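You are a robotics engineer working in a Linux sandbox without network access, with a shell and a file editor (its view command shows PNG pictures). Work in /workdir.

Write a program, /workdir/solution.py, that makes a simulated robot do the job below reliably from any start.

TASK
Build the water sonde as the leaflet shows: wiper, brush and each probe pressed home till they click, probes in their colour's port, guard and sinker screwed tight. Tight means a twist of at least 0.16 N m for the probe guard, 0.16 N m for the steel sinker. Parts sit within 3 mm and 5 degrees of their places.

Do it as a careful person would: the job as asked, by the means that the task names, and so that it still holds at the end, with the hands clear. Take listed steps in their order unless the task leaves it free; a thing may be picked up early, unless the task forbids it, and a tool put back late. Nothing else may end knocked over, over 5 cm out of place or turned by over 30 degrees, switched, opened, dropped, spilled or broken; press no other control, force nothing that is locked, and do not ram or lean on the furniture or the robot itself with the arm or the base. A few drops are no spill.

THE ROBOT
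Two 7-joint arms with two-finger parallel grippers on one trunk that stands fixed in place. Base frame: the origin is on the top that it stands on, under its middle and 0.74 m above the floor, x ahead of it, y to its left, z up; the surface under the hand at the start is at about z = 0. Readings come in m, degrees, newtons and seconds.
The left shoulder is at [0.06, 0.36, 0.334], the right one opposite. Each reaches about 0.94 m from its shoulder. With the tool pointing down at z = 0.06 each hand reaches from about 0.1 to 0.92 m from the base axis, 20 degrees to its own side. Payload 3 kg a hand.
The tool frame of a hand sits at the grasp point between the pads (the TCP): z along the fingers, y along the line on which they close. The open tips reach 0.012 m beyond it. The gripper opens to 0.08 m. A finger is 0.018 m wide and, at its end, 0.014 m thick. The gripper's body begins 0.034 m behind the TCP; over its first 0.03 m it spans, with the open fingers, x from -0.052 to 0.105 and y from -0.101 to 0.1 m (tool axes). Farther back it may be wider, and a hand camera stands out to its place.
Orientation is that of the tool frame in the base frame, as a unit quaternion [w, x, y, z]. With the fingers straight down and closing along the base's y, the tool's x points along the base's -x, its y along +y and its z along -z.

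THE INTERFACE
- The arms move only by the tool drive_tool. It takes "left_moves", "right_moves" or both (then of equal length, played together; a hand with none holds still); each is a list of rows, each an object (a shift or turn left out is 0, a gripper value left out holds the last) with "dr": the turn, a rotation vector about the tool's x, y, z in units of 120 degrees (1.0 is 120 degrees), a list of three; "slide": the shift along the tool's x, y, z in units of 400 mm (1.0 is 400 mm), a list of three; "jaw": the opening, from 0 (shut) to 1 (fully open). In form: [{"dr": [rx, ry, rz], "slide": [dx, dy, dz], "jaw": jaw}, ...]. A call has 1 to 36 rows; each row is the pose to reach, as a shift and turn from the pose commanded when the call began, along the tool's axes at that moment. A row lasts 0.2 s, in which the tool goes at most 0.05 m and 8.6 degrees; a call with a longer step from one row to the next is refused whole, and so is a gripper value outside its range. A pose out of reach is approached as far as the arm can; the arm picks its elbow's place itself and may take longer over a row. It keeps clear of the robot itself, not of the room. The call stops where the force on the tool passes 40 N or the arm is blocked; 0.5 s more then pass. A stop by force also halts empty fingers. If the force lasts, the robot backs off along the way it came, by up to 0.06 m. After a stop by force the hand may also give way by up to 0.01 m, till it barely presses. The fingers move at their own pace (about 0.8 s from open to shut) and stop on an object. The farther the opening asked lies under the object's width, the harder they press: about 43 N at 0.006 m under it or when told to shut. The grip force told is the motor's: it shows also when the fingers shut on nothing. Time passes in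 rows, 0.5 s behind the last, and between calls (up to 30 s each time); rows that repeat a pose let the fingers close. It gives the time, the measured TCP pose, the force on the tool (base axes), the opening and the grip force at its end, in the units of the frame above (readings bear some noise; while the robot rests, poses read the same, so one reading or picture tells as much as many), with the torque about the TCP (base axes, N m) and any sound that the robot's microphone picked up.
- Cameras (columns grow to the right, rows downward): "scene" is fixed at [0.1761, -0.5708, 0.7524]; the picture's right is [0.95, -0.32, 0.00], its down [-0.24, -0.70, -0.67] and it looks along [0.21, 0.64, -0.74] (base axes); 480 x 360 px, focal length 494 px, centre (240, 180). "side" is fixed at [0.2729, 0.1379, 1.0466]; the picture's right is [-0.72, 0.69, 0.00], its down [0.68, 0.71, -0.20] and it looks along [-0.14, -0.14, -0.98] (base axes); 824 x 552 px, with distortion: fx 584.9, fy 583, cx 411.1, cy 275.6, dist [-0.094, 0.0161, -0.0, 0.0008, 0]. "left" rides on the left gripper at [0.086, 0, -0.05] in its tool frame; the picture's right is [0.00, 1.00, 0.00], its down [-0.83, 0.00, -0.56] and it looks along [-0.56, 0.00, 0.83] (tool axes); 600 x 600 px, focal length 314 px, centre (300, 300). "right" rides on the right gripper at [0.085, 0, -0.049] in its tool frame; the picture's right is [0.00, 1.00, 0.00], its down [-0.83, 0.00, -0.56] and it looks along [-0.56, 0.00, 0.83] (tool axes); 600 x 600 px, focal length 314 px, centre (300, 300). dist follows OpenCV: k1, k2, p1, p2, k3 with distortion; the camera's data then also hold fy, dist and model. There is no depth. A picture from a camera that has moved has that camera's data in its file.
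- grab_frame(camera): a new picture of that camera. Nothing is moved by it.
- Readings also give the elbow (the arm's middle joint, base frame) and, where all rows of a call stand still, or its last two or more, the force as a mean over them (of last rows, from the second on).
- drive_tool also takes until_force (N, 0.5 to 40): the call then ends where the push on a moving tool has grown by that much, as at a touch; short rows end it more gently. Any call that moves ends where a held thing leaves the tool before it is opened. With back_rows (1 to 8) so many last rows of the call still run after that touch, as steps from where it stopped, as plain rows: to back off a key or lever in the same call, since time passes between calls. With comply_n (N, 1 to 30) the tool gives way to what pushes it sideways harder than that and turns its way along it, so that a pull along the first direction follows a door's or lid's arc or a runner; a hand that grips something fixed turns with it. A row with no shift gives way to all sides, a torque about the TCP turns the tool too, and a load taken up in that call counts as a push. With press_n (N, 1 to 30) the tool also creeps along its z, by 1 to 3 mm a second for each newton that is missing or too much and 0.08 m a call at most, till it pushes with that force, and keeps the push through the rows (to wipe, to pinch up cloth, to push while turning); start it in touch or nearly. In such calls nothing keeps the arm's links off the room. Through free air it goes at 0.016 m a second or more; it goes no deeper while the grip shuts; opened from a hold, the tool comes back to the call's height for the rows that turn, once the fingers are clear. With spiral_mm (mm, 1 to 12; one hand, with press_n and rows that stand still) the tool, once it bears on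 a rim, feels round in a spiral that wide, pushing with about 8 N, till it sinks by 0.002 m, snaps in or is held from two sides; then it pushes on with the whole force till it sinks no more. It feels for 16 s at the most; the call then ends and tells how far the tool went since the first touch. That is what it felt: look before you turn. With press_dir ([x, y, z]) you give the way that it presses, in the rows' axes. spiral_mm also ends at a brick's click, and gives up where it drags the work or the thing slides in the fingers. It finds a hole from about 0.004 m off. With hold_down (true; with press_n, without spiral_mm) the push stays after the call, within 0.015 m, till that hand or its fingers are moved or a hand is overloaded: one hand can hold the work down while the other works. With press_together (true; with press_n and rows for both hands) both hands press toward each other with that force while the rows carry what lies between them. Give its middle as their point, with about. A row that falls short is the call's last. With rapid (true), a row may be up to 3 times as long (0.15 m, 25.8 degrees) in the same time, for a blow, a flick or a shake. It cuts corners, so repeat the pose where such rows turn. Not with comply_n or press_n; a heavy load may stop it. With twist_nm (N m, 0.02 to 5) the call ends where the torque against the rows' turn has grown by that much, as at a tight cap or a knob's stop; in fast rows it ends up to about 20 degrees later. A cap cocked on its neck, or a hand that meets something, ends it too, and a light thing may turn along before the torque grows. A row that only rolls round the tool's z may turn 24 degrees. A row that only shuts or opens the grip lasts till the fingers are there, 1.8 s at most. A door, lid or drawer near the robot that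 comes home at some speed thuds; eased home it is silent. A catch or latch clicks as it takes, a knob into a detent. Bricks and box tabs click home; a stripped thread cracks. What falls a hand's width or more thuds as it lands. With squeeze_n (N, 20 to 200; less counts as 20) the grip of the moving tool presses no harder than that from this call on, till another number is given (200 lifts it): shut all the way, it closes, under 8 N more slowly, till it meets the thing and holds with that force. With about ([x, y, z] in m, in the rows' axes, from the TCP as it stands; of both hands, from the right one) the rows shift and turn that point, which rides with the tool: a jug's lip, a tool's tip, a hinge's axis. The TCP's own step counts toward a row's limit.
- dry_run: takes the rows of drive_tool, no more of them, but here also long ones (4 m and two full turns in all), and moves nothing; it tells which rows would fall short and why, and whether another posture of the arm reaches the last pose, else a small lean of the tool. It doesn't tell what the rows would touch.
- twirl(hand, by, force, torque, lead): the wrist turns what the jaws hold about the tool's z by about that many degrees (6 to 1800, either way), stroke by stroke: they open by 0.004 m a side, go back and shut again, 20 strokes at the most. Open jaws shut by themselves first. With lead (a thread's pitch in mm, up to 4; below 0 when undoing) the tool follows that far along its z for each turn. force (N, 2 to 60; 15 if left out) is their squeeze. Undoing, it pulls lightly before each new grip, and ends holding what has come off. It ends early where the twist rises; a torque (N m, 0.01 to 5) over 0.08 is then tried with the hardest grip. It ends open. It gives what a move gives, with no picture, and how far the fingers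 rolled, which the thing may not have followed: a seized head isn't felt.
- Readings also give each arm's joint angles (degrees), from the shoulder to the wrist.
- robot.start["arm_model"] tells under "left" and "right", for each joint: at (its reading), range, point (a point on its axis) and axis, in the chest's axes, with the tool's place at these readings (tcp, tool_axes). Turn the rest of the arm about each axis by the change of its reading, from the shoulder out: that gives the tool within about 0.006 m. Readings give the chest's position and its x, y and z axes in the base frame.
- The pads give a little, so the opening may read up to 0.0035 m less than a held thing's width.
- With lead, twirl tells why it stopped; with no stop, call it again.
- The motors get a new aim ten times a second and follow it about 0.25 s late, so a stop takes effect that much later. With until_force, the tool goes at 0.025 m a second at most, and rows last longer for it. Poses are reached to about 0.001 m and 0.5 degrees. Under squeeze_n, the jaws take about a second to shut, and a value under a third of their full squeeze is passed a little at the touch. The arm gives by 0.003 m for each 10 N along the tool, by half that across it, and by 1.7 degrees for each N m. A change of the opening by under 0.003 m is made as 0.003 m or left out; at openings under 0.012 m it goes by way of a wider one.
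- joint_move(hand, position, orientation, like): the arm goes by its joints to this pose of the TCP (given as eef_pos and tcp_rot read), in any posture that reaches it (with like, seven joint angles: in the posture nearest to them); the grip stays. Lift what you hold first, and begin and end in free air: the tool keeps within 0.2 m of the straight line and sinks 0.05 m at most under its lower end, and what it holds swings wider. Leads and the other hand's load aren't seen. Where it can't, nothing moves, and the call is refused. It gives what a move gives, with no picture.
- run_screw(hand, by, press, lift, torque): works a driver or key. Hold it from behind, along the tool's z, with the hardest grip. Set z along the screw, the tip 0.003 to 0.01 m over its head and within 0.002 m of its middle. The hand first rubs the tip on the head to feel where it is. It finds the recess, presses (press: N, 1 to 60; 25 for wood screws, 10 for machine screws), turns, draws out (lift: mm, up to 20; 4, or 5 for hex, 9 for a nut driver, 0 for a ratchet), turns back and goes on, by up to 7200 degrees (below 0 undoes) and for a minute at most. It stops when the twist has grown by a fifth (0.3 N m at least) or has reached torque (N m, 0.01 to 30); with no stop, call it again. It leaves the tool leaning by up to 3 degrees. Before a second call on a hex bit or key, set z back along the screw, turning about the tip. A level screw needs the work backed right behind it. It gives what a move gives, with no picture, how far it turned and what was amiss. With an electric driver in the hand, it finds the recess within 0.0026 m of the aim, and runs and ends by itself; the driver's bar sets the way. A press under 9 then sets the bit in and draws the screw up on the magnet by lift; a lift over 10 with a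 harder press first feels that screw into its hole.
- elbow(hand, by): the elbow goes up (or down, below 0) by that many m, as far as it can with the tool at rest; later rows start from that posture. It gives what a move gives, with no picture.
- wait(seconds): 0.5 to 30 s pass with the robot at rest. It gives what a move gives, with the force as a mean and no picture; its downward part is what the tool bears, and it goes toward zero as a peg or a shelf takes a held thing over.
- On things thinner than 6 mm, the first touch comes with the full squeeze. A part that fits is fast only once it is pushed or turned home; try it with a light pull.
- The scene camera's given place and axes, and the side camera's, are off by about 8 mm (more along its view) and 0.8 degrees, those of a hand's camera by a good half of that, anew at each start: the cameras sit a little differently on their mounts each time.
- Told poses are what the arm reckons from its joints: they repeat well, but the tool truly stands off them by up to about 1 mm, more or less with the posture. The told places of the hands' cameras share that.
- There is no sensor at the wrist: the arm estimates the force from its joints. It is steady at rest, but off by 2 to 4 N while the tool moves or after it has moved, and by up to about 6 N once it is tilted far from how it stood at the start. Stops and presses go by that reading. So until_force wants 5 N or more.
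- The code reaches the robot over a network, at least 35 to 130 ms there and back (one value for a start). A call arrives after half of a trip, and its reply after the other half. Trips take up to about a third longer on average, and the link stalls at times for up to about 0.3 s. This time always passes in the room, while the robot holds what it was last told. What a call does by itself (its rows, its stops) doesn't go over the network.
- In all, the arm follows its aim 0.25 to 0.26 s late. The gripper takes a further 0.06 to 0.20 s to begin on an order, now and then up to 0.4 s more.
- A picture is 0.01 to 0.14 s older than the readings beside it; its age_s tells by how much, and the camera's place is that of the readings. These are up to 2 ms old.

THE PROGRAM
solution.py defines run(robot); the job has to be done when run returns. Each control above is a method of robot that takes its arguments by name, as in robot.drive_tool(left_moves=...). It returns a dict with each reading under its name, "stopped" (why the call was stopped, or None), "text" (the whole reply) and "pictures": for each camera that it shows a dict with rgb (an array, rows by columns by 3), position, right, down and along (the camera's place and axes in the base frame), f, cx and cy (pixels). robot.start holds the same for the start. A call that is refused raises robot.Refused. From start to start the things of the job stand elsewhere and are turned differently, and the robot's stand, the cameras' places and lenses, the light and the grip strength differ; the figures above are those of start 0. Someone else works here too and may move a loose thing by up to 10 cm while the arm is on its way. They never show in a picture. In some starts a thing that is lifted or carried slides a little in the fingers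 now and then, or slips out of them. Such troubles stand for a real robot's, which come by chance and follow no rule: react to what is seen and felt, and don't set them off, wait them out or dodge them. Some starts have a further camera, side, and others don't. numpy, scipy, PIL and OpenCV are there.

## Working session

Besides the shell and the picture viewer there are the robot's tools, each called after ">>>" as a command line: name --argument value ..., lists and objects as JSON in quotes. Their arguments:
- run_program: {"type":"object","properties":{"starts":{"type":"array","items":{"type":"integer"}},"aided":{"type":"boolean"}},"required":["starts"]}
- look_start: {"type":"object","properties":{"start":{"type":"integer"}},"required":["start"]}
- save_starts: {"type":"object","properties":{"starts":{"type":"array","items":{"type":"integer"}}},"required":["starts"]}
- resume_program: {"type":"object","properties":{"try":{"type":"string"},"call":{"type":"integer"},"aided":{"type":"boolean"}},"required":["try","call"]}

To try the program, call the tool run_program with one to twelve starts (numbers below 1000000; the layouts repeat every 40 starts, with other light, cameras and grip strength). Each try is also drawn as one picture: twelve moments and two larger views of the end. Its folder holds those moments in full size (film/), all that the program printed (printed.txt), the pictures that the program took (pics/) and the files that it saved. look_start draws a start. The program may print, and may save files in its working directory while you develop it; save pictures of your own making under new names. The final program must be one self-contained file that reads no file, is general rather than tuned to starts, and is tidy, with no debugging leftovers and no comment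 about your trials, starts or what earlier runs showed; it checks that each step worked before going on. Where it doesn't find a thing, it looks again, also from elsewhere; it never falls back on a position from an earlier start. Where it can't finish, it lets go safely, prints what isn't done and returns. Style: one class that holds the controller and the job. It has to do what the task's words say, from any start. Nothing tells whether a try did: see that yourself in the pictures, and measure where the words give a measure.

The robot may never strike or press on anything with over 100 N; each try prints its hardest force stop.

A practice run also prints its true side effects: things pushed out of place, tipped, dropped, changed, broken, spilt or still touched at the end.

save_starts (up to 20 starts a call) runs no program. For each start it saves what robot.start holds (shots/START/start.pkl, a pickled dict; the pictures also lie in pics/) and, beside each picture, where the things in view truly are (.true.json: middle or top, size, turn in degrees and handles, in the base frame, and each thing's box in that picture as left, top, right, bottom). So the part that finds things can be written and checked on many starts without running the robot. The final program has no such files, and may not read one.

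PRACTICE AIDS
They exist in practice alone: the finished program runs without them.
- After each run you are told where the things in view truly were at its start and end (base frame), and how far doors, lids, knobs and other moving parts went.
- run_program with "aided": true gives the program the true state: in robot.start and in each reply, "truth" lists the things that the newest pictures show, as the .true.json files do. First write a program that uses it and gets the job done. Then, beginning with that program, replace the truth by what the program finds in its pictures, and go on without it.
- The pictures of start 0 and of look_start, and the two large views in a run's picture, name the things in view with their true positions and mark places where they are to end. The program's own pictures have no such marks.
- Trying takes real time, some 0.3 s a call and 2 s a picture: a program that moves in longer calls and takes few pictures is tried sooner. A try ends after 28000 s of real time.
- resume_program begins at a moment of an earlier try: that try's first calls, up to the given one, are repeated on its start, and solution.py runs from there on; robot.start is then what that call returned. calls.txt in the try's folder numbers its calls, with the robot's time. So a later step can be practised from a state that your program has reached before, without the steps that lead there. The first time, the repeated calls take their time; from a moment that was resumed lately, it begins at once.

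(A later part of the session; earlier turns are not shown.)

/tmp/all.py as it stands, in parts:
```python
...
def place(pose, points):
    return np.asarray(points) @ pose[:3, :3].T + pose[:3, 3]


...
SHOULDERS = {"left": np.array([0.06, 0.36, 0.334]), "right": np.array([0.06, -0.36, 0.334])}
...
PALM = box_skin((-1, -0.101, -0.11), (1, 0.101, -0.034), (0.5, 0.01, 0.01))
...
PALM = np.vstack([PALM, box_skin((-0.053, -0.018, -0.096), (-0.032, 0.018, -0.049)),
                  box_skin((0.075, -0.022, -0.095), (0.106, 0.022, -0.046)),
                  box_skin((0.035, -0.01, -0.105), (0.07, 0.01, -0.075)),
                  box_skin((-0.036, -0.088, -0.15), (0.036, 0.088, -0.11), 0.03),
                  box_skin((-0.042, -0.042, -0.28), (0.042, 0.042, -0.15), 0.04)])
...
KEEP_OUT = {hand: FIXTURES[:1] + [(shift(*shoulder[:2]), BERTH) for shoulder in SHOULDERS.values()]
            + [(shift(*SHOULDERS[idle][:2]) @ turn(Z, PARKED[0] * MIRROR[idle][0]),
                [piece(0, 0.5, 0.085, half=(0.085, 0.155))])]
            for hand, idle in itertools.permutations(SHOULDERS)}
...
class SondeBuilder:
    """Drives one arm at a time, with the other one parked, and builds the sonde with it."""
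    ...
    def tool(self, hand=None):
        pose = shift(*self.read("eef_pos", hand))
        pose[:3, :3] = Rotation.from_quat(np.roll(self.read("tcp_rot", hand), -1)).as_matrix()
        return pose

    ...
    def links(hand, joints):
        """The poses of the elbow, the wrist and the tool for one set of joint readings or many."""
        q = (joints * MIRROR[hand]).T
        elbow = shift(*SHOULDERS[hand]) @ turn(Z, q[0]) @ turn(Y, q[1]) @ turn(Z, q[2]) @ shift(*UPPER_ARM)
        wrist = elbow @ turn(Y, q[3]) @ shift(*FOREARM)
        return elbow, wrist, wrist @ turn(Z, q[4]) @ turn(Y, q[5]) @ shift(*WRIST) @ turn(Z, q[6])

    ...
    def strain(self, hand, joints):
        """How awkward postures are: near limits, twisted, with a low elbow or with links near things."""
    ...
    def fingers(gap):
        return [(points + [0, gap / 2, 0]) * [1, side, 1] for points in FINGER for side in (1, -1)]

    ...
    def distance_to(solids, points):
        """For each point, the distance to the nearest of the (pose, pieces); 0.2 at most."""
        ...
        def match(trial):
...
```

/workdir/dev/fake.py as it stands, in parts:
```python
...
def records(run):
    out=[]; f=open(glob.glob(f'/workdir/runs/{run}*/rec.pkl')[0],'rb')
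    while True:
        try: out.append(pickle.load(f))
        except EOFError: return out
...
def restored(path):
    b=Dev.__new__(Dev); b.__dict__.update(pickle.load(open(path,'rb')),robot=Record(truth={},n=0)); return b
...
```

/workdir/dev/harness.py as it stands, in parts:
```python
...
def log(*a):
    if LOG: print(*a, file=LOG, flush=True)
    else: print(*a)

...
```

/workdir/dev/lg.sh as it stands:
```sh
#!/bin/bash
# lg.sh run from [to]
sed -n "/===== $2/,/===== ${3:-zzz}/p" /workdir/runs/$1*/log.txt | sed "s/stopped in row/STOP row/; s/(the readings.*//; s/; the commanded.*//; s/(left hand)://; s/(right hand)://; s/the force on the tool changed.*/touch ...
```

```bash
cd /workdir; W=230 dev/lg.sh 032_start110 sinker | head -70; cat runs/032_start110/printed.txt
```

```text
===== sinker after call 283
  #285 t465.7 l 19  p[0.2200 -0.2586 0.3296] F[1 0 1] Tz0.02 g0.08 q[42 26 42 89 -17 79 7]
  #288 t467.0 l 3  p[0.2252 -0.2398 0.3305] F[-0 1 0] Tz0.07 g0.08 q[38 20 43 98 -14 72 5]
find sinker [286, 289] r0.69 err[1.2 0.1 0.0] yaw 0.0 true -18.0 tilt 0
note sinker [ 0.1832 -0.2829  0.    ] err[1.2 0.1 0.0] yaw 0.0 true -18.0 tilt 0
plan sinker 0 left tilt 12 w 0.042 cost 4.5 2.2s
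  #290 dry left hand would fall short: row 22, 23, 24, 25, 26 (row 22: the arm would meet the robots body; short by 0.01 m and 3.0 degrees; another posture of the arm reaches the last pose)
  #291 t471.3 l 5  p[0.2491 -0.0928 0.4506] F[0 -0 -0] Tz0.09 g0.08 q[26 -14 37 112 7 82 -18]
  #292 t473.7 l JM  p[0.2230 -0.1225 0.4497] F[-0 -0 1] Tz0.20 g0.08 q[64 -11 2 114 13 76 -86]
  #294 t477.3 l 13  p[0.1844 -0.2815 0.0654] F[2 -1 1] Tz0.13 g0.058 q[72 39 6 105 13 34 -85]
hover sinker #295 r0.26 d [-0.1 -0.1  0. ] err[1.1 -0.0 0.0] yaw 0.0 true -18.0 tilt 0
  #296 t478.6 l 5 {uf: 8} p[0.1840 -0.2824 0.0575] F[0 -1 0] Tz0.20 g0.058 q[72 40 7 105 13 33 -85] left hand out of reach, approached as far as the arm can: row 3 (row 3: the arm would meet the robots body; short by 0.003 m and 0
  #297 t481.7 l 11 {uf: 8} p[0.1870 -0.2829 0.0615] F[-0 -0 0] Tz0.18 g0.058 q[15 96 84 99 -90 76 -36] the left forearm leant on something, up to 28 N STOP row 2  the arm was blocked (forearm on something outside)
RECOVER sinker
  #298 t482.9 l 3  p[0.1862 -0.2828 0.1617] F[1 -1 0] Tz0.13 g0.058 q[15 81 86 101 -75 74 -37]
  #299 t485.1 l JM {by: 0.19331495899653212} p[0.1859 -0.2837 0.1613] F[1 0 -0] Tz0.13 g0.058 q[52 32 27 106 -3 42 -73]
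  #301 t488.8 l 13  p[0.2202 -0.2578 0.3304] F[0 0 -0] Tz0.07 g0.08 q[64 21 13 90 -5 77 -0]
  #304 t490.1 l 3  p[0.2257 -0.2396 0.3292] F[1 -0 0] Tz0.05 g0.08 q[63 16 13 98 -4 71 -2]
find sinker [302, 305] r0.69 err[1.2 0.2 0.0] yaw 0.0 true -18.0 tilt 0
note sinker [ 0.1832 -0.2828  0.    ] err[1.2 0.2 0.0] yaw 0.0 true -18.0 tilt 0
  #307 t495.6 l 12  p[0.2088 -0.2602 0.1369] F[0 -1 0] Tz0.14 g0.08 q[59 31 18 107 -14 44 -55]
find sinker [308] r0.47 err[1.6 0.8 0.0] yaw 0.0 true -18.0 tilt 0
find sinker [308] r0.23 err[11.4 8.6 9.8] yaw -152.9 true -18.0 tilt 0
find sinker [308] r0.36 err[3.3 2.2 0.0] yaw 0.0 true -18.0 tilt 0
held sinker #308 r0.47 d [0.2 0.3 0.2] err[1.7 0.9 0.2] yaw -0.0 true -18.0 tilt 0
held sinker #308 r0.23 d [-0.  0.  0.] err[11.4 8.6 9.8] yaw -152.9 true -18.0 tilt 0
held sinker #308 r0.36 d [-0.2 -0.1 -0.4] err[3.0 2.0 -0.4] yaw -134.4 true -18.0 tilt 0
held sinker #308 r0.47 d [-0.  0. -0.] err[1.7 0.9 0.2] yaw -0.0 true -18.0 tilt 0
held sinker #308 r0.37 d [-0.4  0.5 -0.5] err[1.4 1.0 -2.5] yaw -49.9 true -18.0 tilt 0
note sinker [ 0.1836 -0.2822  0.    ] err[1.6 0.8 0.0] yaw 0.0 true -18.0 tilt 0
plan sinker 0 left tilt 12 w 0.042 cost 7.4 2.7s
  #310 t503.2 l 6  p[0.1852 -0.2827 0.0679] F[-0 -1 0] Tz-0.03 g0.058 q[15 98 86 100 -92 77 -36] the left forearm leant on something, up to 85 N STOP row 6  the arm was blocked
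RECOVER sinker
  #311 t504.4 l 3  p[0.1850 -0.2824 0.1685] F[1 -1 0] Tz-0.14 g0.058 q[15 79 85 101 -73 74 -36]
  #312 t506.6 l JM {by: 0.1875311264283233} p[0.1855 -0.2832 0.1674] F[1 -0 -0] Tz0.13 g0.058 q[54 31 26 106 -1 42 -73]
  #314 t510.1 l 13  p[0.2195 -0.2585 0.3306] F[1 1 -1] Tz-0.04 g0.08 q[65 21 12 90 -5 77 -1]
  #317 t511.4 l 3  p[0.2260 -0.2387 0.3298] F[0 -0 0] Tz0.05 g0.08 q[64 15 12 98 -4 71 -2]
find sinker [315, 318] r0.69 err[1.2 0.1 0.0] yaw 0.0 true -18.0 tilt 0
note sinker [ 0.1832 -0.2829  0.    ] err[1.2 0.1 0.0] yaw 0.0 true -18.0 tilt 0
  #320 t516.7 l 12  p[0.2088 -0.2607 0.1361] F[0 -0 0] Tz0.10 g0.08 q[60 31 18 107 -13 44 -55]
find sinker [321] r0.47 err[1.5 0.8 0.0] yaw 0.0 true -18.0 tilt 0
find sinker [321] r0.22 err[11.2 8.6 9.8] yaw -155.3 true -18.0 tilt 0
find sinker [321] r0.36 err[3.3 2.2 0.0] yaw 0.0 true -18.0 tilt 0
held sinker #321 r0.48 d [0.1 0.5 0.2] err[1.7 1.0 0.2] yaw 0.0 true -18.0 tilt 0
held sinker #321 r0.22 d [ 0.2 -0.   0.4] err[11.4 8.6 10.3] yaw -155.5 true -18.0 tilt 0
held sinker #321 r0.37 d [-0.8 -0.2 -1. ] err[2.6 1.7 -1.0] yaw -71.8 true -18.0 tilt 0
held sinker #321 r0.48 d [ 0. -0.  0.] err[1.7 1.0 0.2] yaw 0.0 true -18.0 tilt 0
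held sinker #321 r0.37 d [-0.1  0.5 -0.2] err[1.7 1.2 -2.2] yaw -117.2 true -18.0 tilt 0
note sinker [ 0.1835 -0.2822  0.    ] err[1.5 0.8 0.0] yaw 0.0 true -18.0 tilt 0
plan sinker 0 left tilt -45 w 0.042 cost 7.7 3.0s
  #322 t523.2 l 10  p[0.2493 -0.1063 0.4506] F[0 -0 1] Tz0.13 g0.08 q[48 -11 18 113 4 78 -75]
  #323 t527.5 l JM  p[0.1579 -0.1445 0.4504] F[0 -2 1] Tz0.08 g0.08 q[39 -14 23 122 52 77 76]
  #325 t531.1 l 13  p[0.1840 -0.2810 0.0651] F[0 -2 2] Tz0.19 g0.058 q[48 45 26 105 48 38 57]
hover sinker #326 r0.55 d [-0.9 -0.5  0. ] err[0.6 0.2 0.0] yaw 0.0 true -18.0 tilt 0
  #327 t532.8 l 5 {uf: 8} p[0.1822 -0.2823 0.0459] F[0 -2 -0] Tz0.17 g0.058 q[49 47 26 104 48 37 56]
  #328 t535.0 l 8 {uf: 8} p[0.1832 -0.2833 0.0167] F[0 -1 1] Tz0.27 g0.058 q[49 51 26 102 47 35 54]
  #329 t536.6 l 1  p[0.1831 -0.2832 0.0164] F[1 -1 0] Tz0.20 g0.0415 q[49 51 26 102 47 35 54]
  #330 t537.6 l 2  p[0.1826 -0.2829 0.0658] F[0 -0 -1] Tz0.27 g0.0415 q[49 45 26 105 47 37 58]
  #332 t542.0 l 16  p[0.2919 -0.0005 0.2680] F[1 -2 -2] Tz0.04 g0.0415 q[26 5 20 123 25 89 30]
held sinker #333 r0.44 d [0.2 0.3 0.2] err[0.9 -0.1 -0.2] yaw -36.4 true -54.0 tilt 0
  #334 t543.7 l 5 {uf: 7} p[0.2906 0.0006 0.2503] F[-0 -2 -2] Tz0.06 g0.0415 q[26 6 20 125 25 86 30]
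  #335 t545.6 l 7 {uf: 7} p[0.2904 -0.0000 0.2343] F[3 -1 -4] Tz0.35 g0.0415 q[26 8 20 125 24 84 29] STOP row 7  touch
  #336 t546.8 l 3 {press_n: 2} p[0.2904 -0.0001 0.2343] F[-1 1 0] Tz0.36 g0.0415 q[26 8 20 125 24 84 29]
  #337 t547.9 l 2 {uf: 8} p[0.2902 -0.0000 0.2352] F[1 -1 -2] Tz0.27 g0.0415 q[26 8 20 125 25 84 29] STOP row 2  touch
  #338 t549.2 l 4 {press_n: 2} p[0.2909 -0.0002 0.2346] F[1 -1 0] Tz0.29 g0.0415 q[26 8 20 125 24 84 29]
note sinker [0.291  0.0001 0.2184] err[0.9 0.2 0.4] yaw -36.4 true -54.0 tilt 0
  #339 t550.4 l 1  p[0.2909 -0.0002 0.2346] F[0 -1 0] Tz0.29 g0.0505 q[26 8 20 125 24 84 29]
  #340 t551.4 l 2  p[0.2911 0.0006 0.2847] F[0 -1 -1] Tz0.08 g0.0505 q[25 4 20 123 25 91 31]
  #342 t554.8 l 12  p[0.2908 -0.0006 0.2833] F[-0 -1 -0] Tz-0.03 g0.08 q[33 -19 24 144 9 53 -7]
  #343 t558.0 l 13 {uf: 8} p[0.2913 -0.0002 0.2334] F[0 1 1] Tz0.16 g0.08 q[32 -13 26 148 8 45 -6]
Trouble with the brush: it is not where it was
Trouble with the sinker: the hand met something on its way down
Trouble with the sinker: stopped in row 6 (left hand): the arm was blocked; the commanded pose is now the measured one
The sonde is built.
time 626.3
```

View /workdir/runs/032_start110/film.png

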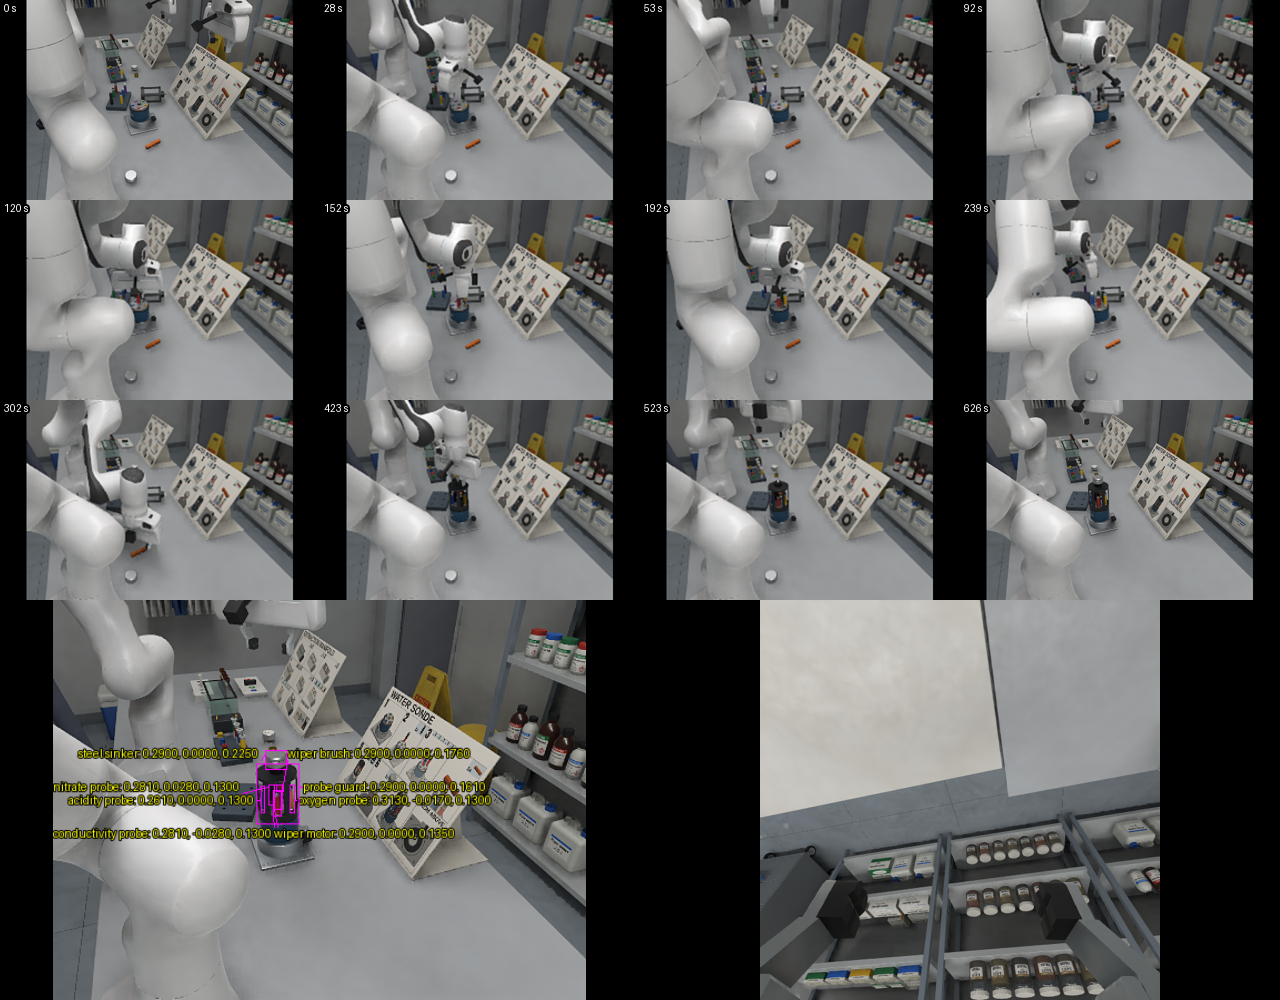

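```bash
cd /workdir/dev; cat > /tmp/a.py <<'E'
from fake import *
rec=records('032_start110')
for n in (290,293,309):
    r=rec[n][2]; print(n,rec[n][0],list(r.keys())); print(r['text'][:600])
print(rec[296][2]['text'][:900])
E
PYTHONPATH=. python /tmp/a.py; grep -l "robots body" ../runs/*/log.txt | wc -l; grep -h "robots body" ../runs/03*/log.txt ../runs/02[2-9]*/log.txt | cut -c1-260 | head -40; grep -c "leant" ../runs/*/log.txt | grep -v ":0"
```

```text
0
../runs/032_start110/log.txt:2Traceback (most recent call last):
  File "/tmp/a.py", line 1, in <module>
    from fake import *
  File "/workdir/dev/fake.py", line 3, in <module>
    open('/tmp/all.py','w').write(src); exec(compile(src,'/tmp/all.py','exec'))
                                        ~~~~^^^^^^^^^^^^^^^^^^^^^^^^^^^^^^^^^^^
  File "/tmp/all.py", line 14, in <module>
    import cv2
ModuleNotFoundError: No module named 'cv2'
```

```bash
cd /workdir/dev; echo $PYTHONPATH; which python; cp /tmp/a.py ./_a.py; python _a.py;  grep -h "robot.\?s body" ../runs/*/log.txt | cut -c1-260 | head -40
```

```text
/bin/python
290 dry_run ['stopped', 'text', 'left hand would fall short', 'truth', 'pictures']
left hand would fall short: row 22, 23, 24, 25, 26 (row 22: the arm would meet the robot's body; short by 0.01 m and 3.0 degrees; another posture of the arm reaches the last pose)
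293 dry_run ['stopped', 'text', 'every row is in reach', 'truth', 'pictures']
every row is in reach
309 dry_run ['stopped', 'text', 'every row is in reach', 'truth', 'pictures']
every row is in reach
time: 478.6
left_eef_pos: [0.184, -0.2824, 0.0575]
left_tcp_rot: [0.026, 0.961, 0.258, -0.1]
left_force: [0.2, -0.6, 0.0]
left_wrist_torque: [-0.05, 0.03, 0.2]
left_finger_gap: 0.058
left_grasp_force: 0.0
left_joint angles: [71.5, 40.1, 6.6, 104.7, 13.2, 32.9, -84.6]
left_elbow: [0.1361, 0.1049, 0.5233]
left hand out of reach, approached as far as the arm can: row 3 (row 3: the arm would meet the robot's body; short by 0.003 m and 0.0 degrees)
right_eef_pos: [0.4131, -0.6772, 0.4676]
right_tcp_rot: [0.014, 0.124, 0.992, -0.005]
right_force: [-0.8, 0.2, 0.2]
right_wrist_torque: [-0.11, -0.11, 0.05]
right_finger_gap: 0.08
right_grasp_force: 0.1
right_joint angles: [31.9, -37.2, -55.9, 115.3, -30.4, 86.4, -2.4]
right_elbow: [-0.0349, -0.499, 0.6141]
left joints allow a turn about the tool's z of: [0.0, 0.0]
chest position: [-0.0, 0.0001, 0.3339]
chest axes: [[1.0, 0.0, 0.0], [0.0, 1.0, 0.0]
  #179 t349.6 r 12  p[0.1714 -0.0227 0.4574] F[2 -1 -0] Tz0.03 g0.029 q[164 77 -135 129 46 112 -109] right hand out of reach, approached as far as the arm can: row 3 (row 3: the arm would meet the robot's body; short by 0.012 m and 2.0 degrees)
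  #53 dry left hand would fall short: row 8, 9, 10, 11 (row 8: the arm would meet the robot's body; short by 0.0 m and 23.0 degrees; another posture of the arm reaches the last pose)
  #104 dry right hand would fall short: row 19, 20, 21, 22, 23, 24, 25, 26 (row 19: the arm would meet the robot's body; short by 0.003 m and 115.0 degrees; another posture of the arm reaches the last pose)
  #202 dry left hand would fall short: row 18, 19, 20, 21, 22, 23, 24, 25, 26 (row 18: the arm would meet the robot's body; short by 0.006 m and 1.0 degrees; no clear posture reaches the last pose from here; it does with the tool turned by [-14.0, 6.0, 0.0] de
  #212 dry left hand would fall short: row 18, 19, 20, 21, 22, 23, 24, 25, 26 (row 18: the arm would meet the robot's body; short by 0.018 m and 9.0 degrees; no clear posture reaches the last pose from here; it does with the tool turned by [-14.0, -6.0, 0.0] d
  #118 dry right hand would fall short: row 24, 25, 26 (row 24: the arm would meet the robot's body; short by 0.001 m and 6.0 degrees; another posture of the arm reaches the last pose)
  #77 dry right hand would fall short: row 17, 18, 19, 20, 21, 22, 23, 24, 25, 26 (row 17: the arm would meet the robot's body; short by 0.003 m and 93.0 degrees; another posture of the arm reaches the last pose)
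  #62 dry right hand would fall short: row 23, 24, 25, 26 (row 23: the arm would meet the robot's body; short by 0.001 m and 102.0 degrees; another posture of the arm reaches the last pose)
  #116 dry right hand would fall short: row 22, 23, 24, 25, 26 (row 22: the arm would meet the robot's body; short by 0.001 m and 45.0 degrees; another posture of the arm reaches the last pose)
  #204 dry left hand would fall short: row 21, 22, 23, 24, 25, 26 (row 21: the arm would meet the robot's body; short by 0.001 m and 33.0 degrees; another posture of the arm reaches the last pose)
  #216 dry left hand would fall short: row 21, 22, 23, 24, 25, 26 (row 21: the arm would meet the robot's body; short by 0.0 m and 43.0 degrees; another posture of the arm reaches the last pose)
  #225 dry left hand would fall short: row 21, 22, 23, 24, 25, 26 (row 21: the arm would meet the robot's body; short by 0.0 m and 37.0 degrees; another posture of the arm reaches the last pose)
  #244 dry left hand would fall short: row 21, 22, 23, 24, 25, 26 (row 21: the arm would meet the robot's body; short by 0.001 m and 33.0 degrees; another posture of the arm reaches the last pose)
  #85 dry right hand would fall short: row 24, 25, 26 (row 24: the arm would meet the robot's body; short by 0.0 m and 8.0 degrees; another posture of the arm reaches the last pose)
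  #140 dry right hand would fall short: row 23, 24, 25, 26 (row 23: the arm would meet the robot's body; short by 0.001 m and 18.0 degrees; another posture of the arm reaches the last pose)
  #241 dry right hand would fall short: row 25, 26 (row 25: the arm would meet the robot's body; short by 0.012 m and 0.0 degrees; no clear posture reaches the last pose from here; it does with the tool turned by [-1.0, 9.0, 12.0] degrees about the base axes)
  #243 dry right hand would fall short: row 25, 26 (row 25: the arm would meet the robot's body; short by 0.022 m and 0.0 degrees; no clear posture reaches the last pose from here; it does with the tool turned by [-1.0, 9.0, 12.0] degrees about the base axes)
  #250 dry right hand would fall short: row 24, 25, 26 (row 24: the arm would meet the robot's body; short by 0.004 m and 1.0 degrees; no clear posture reaches the last pose from here; it does with the tool turned by [-1.0, 9.0, 12.0] degrees about the base ax
  #253 dry right hand would fall short: row 24, 25, 26 (row 24: the arm would meet the robot's body; short by 0.008 m and 1.0 degrees; no clear posture reaches the last pose from here; it does with the tool turned by [-1.0, 9.0, 12.0] degrees about the base ax
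  #260 dry right hand would fall short: row 24, 25, 26 (row 24: the arm would meet the robot's body; short by 0.006 m and 2.0 degrees; no clear posture reaches the last pose from here; it does with the tool turned by [-1.0, 9.0, 12.0] degrees about the base ax
  #263 dry right hand would fall short: row 24, 25, 26 (row 24: the arm would meet the robot's body; short by 0.005 m and 1.0 degrees; no clear posture reaches the last pose from here; it does with the tool turned by [-1.0, 9.0, 12.0] degrees about the base ax
  #79 dry right hand would fall short: row 26 (row 26: the arm would meet the robot's body; short by 0.039 m and 0.0 degrees; no clear posture reaches the last pose from here; it does with the tool turned by [4.0, 14.0, 0.0] degrees about the base axes)
  #120 dry right hand would fall short: row 26 (row 26: the arm would meet the robot's body; short by 0.041 m and 0.0 degrees; no clear posture reaches the last pose from here; it does with the tool turned by [-4.0, 14.0, 0.0] degrees about the base axes)
  #123 dry right hand would fall short: row 26 (row 26: the arm would meet the robot's body; short by 0.041 m and 0.0 degrees; no clear posture reaches the last pose from here; it does with the tool turned by [15.0, 0.0, 0.0] degrees about the base axes)
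  #149 dry left hand would fall short: row 17, 18, 19, 20, 21, 22, 23 (row 17: the arm would meet the robot's body; short by 0.002 m and 63.0 degrees; another posture of the arm reaches the last pose)
  #107 dry right hand would fall short: row 22, 23, 24, 25, 26 (row 22: the arm would meet the robot's body; short by 0.003 m and 122.0 degrees; another posture of the arm reaches the last pose)
  #94 dry right hand would fall short: row 22, 23, 24, 25, 26 (row 22: the arm would meet the robot's body; short by 0.0 m and 22.0 degrees; another posture of the arm reaches the last pose)
  #290 dry left hand would fall short: row 22, 23, 24, 25, 26 (row 22: the arm would meet the robot's body; short by 0.01 m and 3.0 degrees; another posture of the arm reaches the last pose)
  #296 t478.6 l 5 {'until_force': 8} p[0.1840 -0.2824 0.0575] F[0 -1 0] Tz0.20 g0.058 q[72 40 7 105 13 33 -85] left hand out of reach, approached as far as the arm can: row 3 (row 3: the arm would meet the robot's body; short by 0.003 m and 0.0 degrees)
```

```bash
cd /workdir/dev; rm -f _a.py; cat > /tmp/py <<'E'
#!/bin/bash
cd /workdir/dev; PYTHONPATH=.:$PYTHONPATH python "$@"
E
chmod +x /tmp/py; cp /tmp/py /workdir/dev/py; cat > /tmp/a.py <<'E'
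from fake import *
rec=records('032_start110'); b=restored('/workdir/runs/032_start110/state_283.pkl')
for n in (294,296,297,310,325,328):
    r=rec[n][2]; q=np.array(r['left_joint angles']); e,w,t=b.links('left',q)
    b.reply=r; T=b.tool('left')
    pts=place(T,np.vstack([PALM]+b.fingers(0.058)))
    print(n,q,'elbow',e[:3,3],'wrist',w[:3,3],'wrist-rsh',norm((w[:3,3]-SHOULDERS['right'])[:2]).round(3),'room hand',b.distance_to(KEEP_OUT['left'],pts).min().round(3),'fore',b.distance_to(KEEP_OUT['left'],np.linspace(e[:3,3],w[:3,3],9)).round(3),'strain',b.strain('left',q[None]))
print(b.things['sonde'][:3,3])
E
/tmp/py /tmp/a.py
```

```text
294 [ 71.5  39.    6.4 105.1  13.3  33.5 -84.6] elbow [0.1346 0.1081 0.528 ] wrist [ 0.1852 -0.1809  0.2668] wrist-rsh 0.219 room hand 0.01 fore [0.134 0.119 0.114 0.119 0.127 0.142 0.162 0.139 0.12 ] strain [0.6324]
296 [ 71.5  40.1   6.6 104.7  13.2  32.9 -84.6] elbow [0.1355 0.1045 0.5229] wrist [ 0.1837 -0.1817  0.2584] wrist-rsh 0.217 room hand 0.009 fore [0.132 0.118 0.114 0.119 0.127 0.143 0.16  0.137 0.119] strain [0.6481]
297 [ 14.8  96.4  84.2  99.1 -90.2  75.5 -36.5] elbow [0.3417 0.2007 0.2905] wrist [ 0.2577 -0.1807  0.2488] wrist-rsh 0.267 room hand 0.012 fore [0.2  0.2  0.2  0.2  0.2  0.2  0.2  0.2  0.18] strain [16.5787]
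310 [ 14.6  97.7  85.9  99.6 -91.5  77.3 -35.9] elbow [0.3415 0.2016 0.2858] wrist [ 0.2558 -0.1805  0.2557] wrist-rsh 0.266 room hand 0.01 fore [0.2   0.2   0.2   0.2   0.2   0.2   0.2   0.2   0.178] strain [16.7937]
325 [ 48.4  44.6  25.9 105.   47.5  37.7  57.2] elbow [0.2154 0.1306 0.5069] wrist [ 0.2449 -0.1607  0.2451] wrist-rsh 0.272 room hand 0.016 fore [0.2   0.2   0.2   0.2   0.2   0.2   0.2   0.199 0.181] strain [0.8246]
328 [ 49.2  51.4  25.6 101.5  47.4  35.2  54.5] elbow [0.2247 0.1146 0.473 ] wrist [ 0.2428 -0.1661  0.1989] wrist-rsh 0.267 room hand 0.008 fore [0.2   0.2   0.2   0.2   0.2   0.2   0.2   0.195 0.176] strain [0.9256]
[ 0.2895 -0.0003  0.    ]
```

```bash
cat > /tmp/a.py <<'E'
from fake import *
import re
rows=[]
for d in sorted(glob.glob('/workdir/runs/0[12]*/log.txt')+glob.glob('/workdir/runs/03*/log.txt')):
    for line in open(d):
        m=re.match(r'\s+#(\d+) t\S+ ([lr]) .*q\[([^\]]*)\]',line)
        if m:
            h='left' if m[2]=='l' else 'right'; q=np.array(m[3].split(),float); e,w,t=SondeBuilder.links(h,q)
            P=np.linspace(e[:3,3],w[:3,3],21); k=norm(P[:,:2],axis=1).argmin()
            o=SHOULDERS['right' if h=='left' else 'left']
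            rows.append((norm(P[k,:2]),P[k,2],norm(P-[0,0,.334],axis=1).min(),norm((w[:3,3]-o)[:2]),w[2,3],d.split('/')[-2],m[1],h,q,'body' in line))
print(len(rows))
for key in (0,2,3):
    print(key); seen=set()
    for r in sorted(rows,key=lambda r:r[key]):
        if r[5] in seen and not r[-1]: continue
        seen.add(r[5]); print('  ',np.round(r[:5],3),*r[5:])
        if len(seen)>7: break
E
/tmp/py /tmp/a.py
```

```text
6387
0
   [0.072 0.488 0.164 0.33  0.423] 025_start52 277 right [-34. -49.  91. 128.  57.  65.  64.] False
   [0.081 0.43  0.104 0.263 0.299] 032_start107 74 right [ 98.  24. -14. 127.  11.  30. -75.] False
   [0.083 0.633 0.273 0.408 0.663] 022_start48 179 right [ 164.   77. -135.  129.   46.  112. -109.] True
   [0.09  0.472 0.137 0.233 0.332] 032_start108 55 right [ 98.  25. -17. 119.  12.  37. -48.] False
   [0.091 0.638 0.317 0.266 0.632] 025_start41 192 left [ 59.  -3.  25. 108.  -2.  64.  16.] False
   [0.093 0.51  0.198 0.399 0.513] 020_start48 2 right [ -5. -68.  62. 145.  57.  91.  25.] False
   [0.093 0.51  0.198 0.399 0.513] 021_start48 2 right [ -5. -68.  62. 145.  57.  91.  25.] False
   [0.1   0.427 0.115 0.287 0.253] 022_start0 150 left [ 98.  30. -19. 128.  22.  25.   6.] False
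2
   [0.081 0.422 0.098 0.261 0.27 ] 032_start107 75 right [ 96.  28. -12. 126.  12.  27. -76.] False
   [0.1   0.422 0.113 0.284 0.227] 022_start0 151 left [ 95.  34. -16. 126.  25.  22.   4.] False
   [0.119 0.339 0.119 0.437 0.339] 018_start48 2 right [ 11. -17.  73. 161.  36.  29. -80.] False
   [0.09  0.449 0.12  0.237 0.278] 032_start108 58 right [ 95.  31. -14. 119.  14.  32. -49.] False
   [0.119 0.36  0.12  0.337 0.278] 025_start53 63 right [ 86.  19.  -6. 140.   6.  21. -30.] False
   [0.119 0.399 0.127 0.317 0.326] 027_start45 38 left [ 74.  14.   7. 137.  -4.  30. -20.] False
   [0.123 0.412 0.129 0.416 0.217] 032_start102 208 left [116.  31. -39. 150. -14.   3. 100.] False
   [0.114 0.431 0.132 0.287 0.279] 032_start110 58 right [ 93.  26. -15. 128.  14.  28. -38.] False
3
   [0.142 0.452 0.171 0.195 0.268] 025_start50 129 right [ 74.  42.   5.  99.  -5.  40. -39.] False
   [0.136 0.467 0.172 0.197 0.278] 032_start108 75 right [ 78.  42.  -1.  97.   1.  41. -89.] False
   [0.187 0.47  0.222 0.21  0.329] 025_start52 70 right [ 60.  42.  19.  91. -16.  49. -50.] False
   [0.173 0.461 0.214 0.211 0.471] 032_start106 107 right [ 68.  53.  11.  48.  -9.  81. -44.] False
   [0.147 0.444 0.169 0.212 0.258] 032_start110 296 left [ 72.  40.   7. 105.  13.  33. -85.] True
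   [0.164 0.353 0.165 0.216 0.226] 028_start47 69 left [ 73.  72.  -1.  49. -26.  55.  86.] False
   [0.191 0.464 0.224 0.218 0.323] 022_start48 58 right [ 60.  43.  18.  90. -16.  50. -22.] False
   [0.151 0.636 0.334 0.222 0.664] 025_start45 194 left [ 66.  17.  13.  78.  -9.  94. -30.] False
```

```bash
cd /workdir; cat runs/032_start106/printed.txt; W=170 dev/lg.sh 032_start106 "red probe" | grep -v "^held\|^find" | head -60; W=170 dev/lg.sh 032_start106 "red probe" | grep "^find\|^held" | head -30
```

```text
Trouble with the red probe: it slipped out of the fingers
Trouble with the red probe: stopped in row 3 (left hand): the force on the tool passed its limit at 40 N (the readings are from after the stop); the commanded pose is now the measured one
Trouble with the red probe: stopped in row 10 (left hand): the force on the tool passed its limit at 40 N (the readings are from after the stop); the commanded pose is now the measured one
Trouble with the red probe: stopped in row 3 (left hand): the force on the tool passed its limit at 40 N (the readings are from after the stop); the commanded pose is now the measured one
Trouble with the red probe: stopped in row 13 (left hand): the force on the tool passed its limit at 40 N (the readings are from after the stop); the commanded pose is now the measured one
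Trouble with the red probe: the hand met something on its way down
Trouble with the red probe: the hand met something on its way down
Trouble with the red probe: the hand met something on its way down
Trouble with the red probe: stopped in row 11 (left hand): the force on the tool passed its limit at 40 N (the readings are from after the stop); the commanded pose is now the measured one
Trouble with the red probe: the hand met something on its way down
Stopped (red probe: the hand met something on its way down). Not built in: red probe, yellow probe, green probe, blue probe, purple probe, brush, guard, sinker
time 371.1
===== red probe after call 72
plan red probe 0 right tilt 0 w 0.014 cost 2.5 2.4s
  #74 t108.3 r 11  p[0.1755 0.1955 0.1158] F[0 -2 0] Tz-0.14 g0.0299 q[64 23 14 124 -9 34 -51]
hover red probe #75 r0.90 d [-2.8 -0.9  0. ] err[-2.4 0.2 0.0] yaw 0.0 true -84.0 tilt 0
  #76 t110.2 r 6 {uf: 8} p[0.1728 0.1941 0.0964] F[1 -1 1] Tz0.11 g0.0299 q[67 25 12 124 -9 32 -50]
  #77 t112.3 r 8 {uf: 8} p[0.1725 0.1944 0.0660] F[-0 -1 -0] Tz-0.05 g0.0299 q[68 29 10 123 -11 29 -49]
  #78 t113.5 r 1  p[0.1726 0.1944 0.0660] F[-0 -1 -0] Tz-0.04 g0.0138 q[68 29 10 123 -11 29 -49]
  #79 t114.4 r 2  p[0.1725 0.1937 0.1162] F[0 -2 -2] Tz-0.07 g0.0138 q[66 22 13 124 -9 34 -50]
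  #81 t115.2 r 12  p[0.1725 0.1939 0.1160] F[0 -2 -1] Tz-0.07 g0.0 q[66 22 13 124 -9 34 -50] STOP row 1  the held thing left the tool
RECOVER red probe
note red probe [0.1726 0.1938 0.06  ] err[8.6 34.8 62.0] yaw 0.0 true 129.0 tilt 98
  #82 t116.3 r 1  p[0.1725 0.1939 0.1160] F[0 -2 -1] Tz-0.08 g0.0221 q[66 22 13 124 -9 34 -50]
  #83 t117.4 r 3  p[0.1722 0.1939 0.2167] F[-1 -2 -1] Tz-0.20 g0.0221 q[63 12 16 122 -4 46 -53]
  #85 t120.9 r 11  p[0.2223 0.1835 0.3294] F[-0 -1 -2] Tz-0.02 g0.0798 q[64 9 11 105 -3 75 -3]
  #88 t122.2 r 3  p[0.2191 0.2043 0.3297] F[-1 -1 -0] Tz-0.10 g0.0798 q[64 15 11 97 -4 82 -2]
note red probe [0.1499 0.1574 0.01  ] err[165.9 -85.6 40.0] yaw 0.0 true -24.0 tilt 90
note yellow probe [0.2369 0.1575 0.01  ] err[1.9 55.5 0.0] yaw 0.0 true -88.0 tilt 0
note green probe [0.1786 0.1448 0.01  ] err[-1.4 -1.2 0.0] yaw 0.0 true -85.0 tilt 0
note purple probe [0.2244 0.1997 0.01  ] err[-1.6 -0.3 0.0] yaw 0.0 true -85.0 tilt 0
  #91 t125.9 r 9  p[0.1608 0.1372 0.1577] F[-1 -0 -1] Tz0.01 g0.0798 q[61 10 18 136 -5 35 -38]
  #94 t129.4 r 14  p[0.1714 0.1646 0.1566] F[-0 -2 -2] Tz-0.11 g0.0798 q[54 15 24 130 -9 37 -115]
  #97 t134.7 r 22  p[0.1333 0.1450 0.1564] F[-1 -1 -1] Tz-0.13 g0.0798 q[71 10 10 136 -4 35 37]
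  #98 t135.8 r 3  p[0.1327 0.1438 0.1566] F[0 -1 -2] Tz0.00 g0.0798 q[72 10 10 135 -3 35 44]
  #101 t138.6 r 10  p[0.2216 0.1814 0.4309] F[-1 0 -1] Tz-0.11 g0.0798 q[63 7 12 93 -2 90 -4]
  #104 t140.0 r 3  p[0.2196 0.2043 0.4295] F[0 -1 -1] Tz-0.03 g0.0798 q[69 14 6 85 -2 94 -3]
note red probe [0.1893 0.168  0.01  ] err[205.3 -75.0 40.0] yaw 0.0 true -24.0 tilt 90
note yellow probe [0.2361 0.1565 0.01  ] err[1.1 54.5 0.0] yaw 0.0 true -88.0 tilt 0
note green probe [0.1786 0.1444 0.01  ] err[-1.4 -1.6 0.0] yaw 0.0 true -85.0 tilt 0
note purple probe [0.2248 0.1991 0.01  ] err[-1.2 -0.9 0.0] yaw 0.0 true -85.0 tilt 0
note red probe [0.2408 0.4733 0.01  ] err[256.8 230.3 40.0] yaw 0.0 true -24.0 tilt 90
  #107 t144.5 r 9  p[0.2914 0.3852 0.2725] F[1 -0 -2] Tz-0.01 g0.0798 q[68 53 11 48 -9 81 -44]
  #109 t145.7 r 10  p[0.2911 0.3841 0.3254] F[-2 0 -1] Tz-0.05 g0.0798 q[70 58 9 30 -8 92 -45] right hand out of reach, approached as far as the arm can: row 2 (row 2: th
  #110 t149.6 r JM  p[0.4131 -0.6774 0.4671] F[1 0 -1] Tz-0.13 g0.0798 q[32 -38 -56 115 -31 86 -2]
  #112 t154.6 l 22  p[0.3172 0.5392 0.2726] F[-1 -2 0] Tz0.12 g0.08 q[34 -82 -61 158 -60 93 -125]
  #113 t155.6 l 2  p[0.3183 0.5404 0.2740] F[0 -2 -1] Tz-0.04 g0.08 q[34 -82 -60 158 -60 93 -125]
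  #115 t157.7 l JM {by: 0.2079508859934775} p[0.3178 0.5402 0.2733] F[-0 -0 2] Tz0.14 g0.08 q[-17 -41 -19 164 -15 57 -163]
  #117 t161.1 l 14  p[0.1882 0.5603 0.2729] F[-0 -1 1] Tz0.07 g0.08 q[-36 -64 -23 174 -22 70 -99]
note red probe [0.2451 0.488  0.0782] err[260.9 244.9 34.2] yaw -148.8 true -24.0 tilt 90
plan red probe 0 None 0.1s
plan red probe 9 left tilt 130 w 0.014 cost 6.7 1.3s
  #120 t168.9 l 14  p[0.2456 0.4878 0.0740] F[1 2 10] Tz-0.13 g0.0304 q[-25 11 3 156 -20 62 -5]
hover red probe #121 r0.68 d [7.8 4.2 0. ] err[268.7 249.1 34.2] yaw -148.8 true -24.0 tilt 90
  #123 t170.6 l 3  p[0.2519 0.4914 0.0758] F[0 0 3] Tz0.03 g0.0304 q[-25 12 2 153 -19 65 -6] STOP row 3  the force on the tool passed its limit at 40 N 
RECOVER red probe
  #124 t171.7 l 3  p[0.2510 0.4915 0.1765] F[2 -0 0] Tz-0.25 g0.0304 q[-24 -6 3 154 -16 81 -12]
plan red probe 0 None 0.1s
plan red probe 9 left tilt 130 w 0.014 cost 6.7 1.8s
  #126 t177.0 l 10  p[0.2462 0.4886 0.0954] F[1 0 5] Tz-0.34 g0.0304 q[-32 9 -6 153 6 68 2] STOP row 10  the force on the tool passed its limit at 40 N 
RECOVER red probe
  #127 t178.2 l 3  p[0.2462 0.4887 0.1944] F[3 0 1] Tz-0.26 g0.0304 q[-32 -8 -7 152 4 86 4]
plan red probe 0 None 0.2s
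plan red probe 9 left tilt 130 w 0.014 cost 6.9 1.8s
  #129 t183.5 l 10  p[0.2445 0.4884 0.0742] F[2 -1 3] Tz-0.42 g0.0304 q[-38 9 -14 159 34 61 6]
hover red probe #130 r0.66 d [1.3 9.9 0. ] err[262.2 254.8 34.2] yaw -148.8 true -24.0 tilt 90
  #132 t185.2 l 3  p[0.2466 0.4975 0.0757] F[2 0 2] Tz-0.56 g0.0304 q[-38 11 -15 157 33 63 7] STOP row 3  the force on the tool passed its limit at 40 N 
RECOVER red probe
  #133 t186.4 l 3  p[0.2467 0.4968 0.1756] F[3 0 2] Tz-0.41 g0.0304 q[-39 -10 -18 160 23 77 20]
plan red probe 0 None 0.1s
plan red probe 9 left tilt 130 w 0.014 cost 7.6 2.4s
  #134 t191.5 l 7  p[0.2735 0.5327 0.4501] F[3 -0 2] Tz-0.53 g0.0304 q[-39 -27 -17 131 23 116 41]
find purple probe [86, 89] r0.66 err[-1.5 -0.2 0.0] yaw 0.0 true -85.0 tilt 0
find red probe [86, 89] r0.00 
find red probe [92, 95, 99] r0.00 
find red probe [92, 95, 99] r0.00 
find purple probe [102, 105] r0.60 err[-1.0 -0.9 0.0] yaw 0.0 true -85.0 tilt 0
find red probe [102, 105] r0.68 err[256.8 230.3 40.0] yaw 0.0 true -24.0 tilt 90
find red probe [108, 114, 118] r0.34 err[261.2 244.9 40.0] yaw 0.0 true -24.0 tilt 90
find red probe [108, 114, 118] r0.34 err[264.0 241.7 -0.1] yaw 127.9 true -24.0 tilt 90
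held red probe #108 r0.72 d [ -1.2  -0.2 -15.4] err[260.7 244.9 24.6] yaw -0.0 true -24.0 tilt 90
held red probe #108 r0.48 d [-3.5  4.7 32.9] err[263.3 242.9 15.1] yaw 127.8 true -24.0 tilt 90
held red probe #108 r0.72 d [-0.1  0.3 -0.3] err[260.9 245.0 24.3] yaw -0.0 true -24.0 tilt 90
held red probe #108 r0.72 d [-0.4 -0.   0.3] err[260.9 244.9 34.2] yaw -148.8 true -24.0 tilt 90
find purple probe [148, 151] r0.00 
find red probe [148, 151] r0.76 err[261.8 245.4 40.0] yaw 0.0 true -24.0 tilt 90
find red probe [155, 160, 165] r0.40 err[263.0 246.1 40.0] yaw 0.0 true -24.0 tilt 90
find red probe [155, 160, 165] r0.31 err[264.6 239.2 -0.1] yaw 129.3 true -24.0 tilt 90
held red probe #155 r0.75 d [ -1.9  -0.7 -13.3] err[262.1 246.2 26.6] yaw -0.0 true -24.0 tilt 90
held red probe #155 r0.48 d [ 0.2  8.6 38.3] err[265.3 241.8 20.2] yaw 135.4 true -24.0 tilt 90
held red probe #155 r0.75 d [ 0.3 -0.1  0.1] err[262.2 246.2 26.7] yaw -0.0 true -24.0 tilt 90
held red probe #155 r0.75 d [-0.1  0.4 -1.1] err[262.4 246.5 36.7] yaw -129.1 true -24.0 tilt 90
find purple probe [175, 178] r0.00 
find red probe [175, 178] r0.77 err[261.9 245.4 40.0] yaw 0.0 true -24.0 tilt 90
find red probe [182, 187, 192] r0.39 err[262.7 246.7 40.0] yaw 0.0 true -24.0 tilt 90
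find red probe [182, 187, 192] r0.32 err[258.1 247.5 -0.1] yaw -52.3 true -24.0 tilt 90
held red probe #182 r0.77 d [ -2.1  -1.3 -13.6] err[262.0 246.5 26.4] yaw -0.0 true -24.0 tilt 90
held red probe #182 r0.49 d [ 5.   1.1 35.9] err[258.3 250.6 18.4] yaw -56.9 true -24.0 tilt 90
held red probe #182 r0.77 d [-0.1 -0.   0.2] err[262.0 246.7 26.6] yaw -0.0 true -24.0 tilt 90
held red probe #182 r0.77 d [-0.1 -0.1 -1.5] err[262.4 246.9 36.0] yaw -139.5 true -24.0 tilt 90
find purple probe [201, 204] r0.00 
find red probe [201, 204] r0.76 err[262.0 245.1 40.0] yaw 0.0 true -24.0 tilt 90
```

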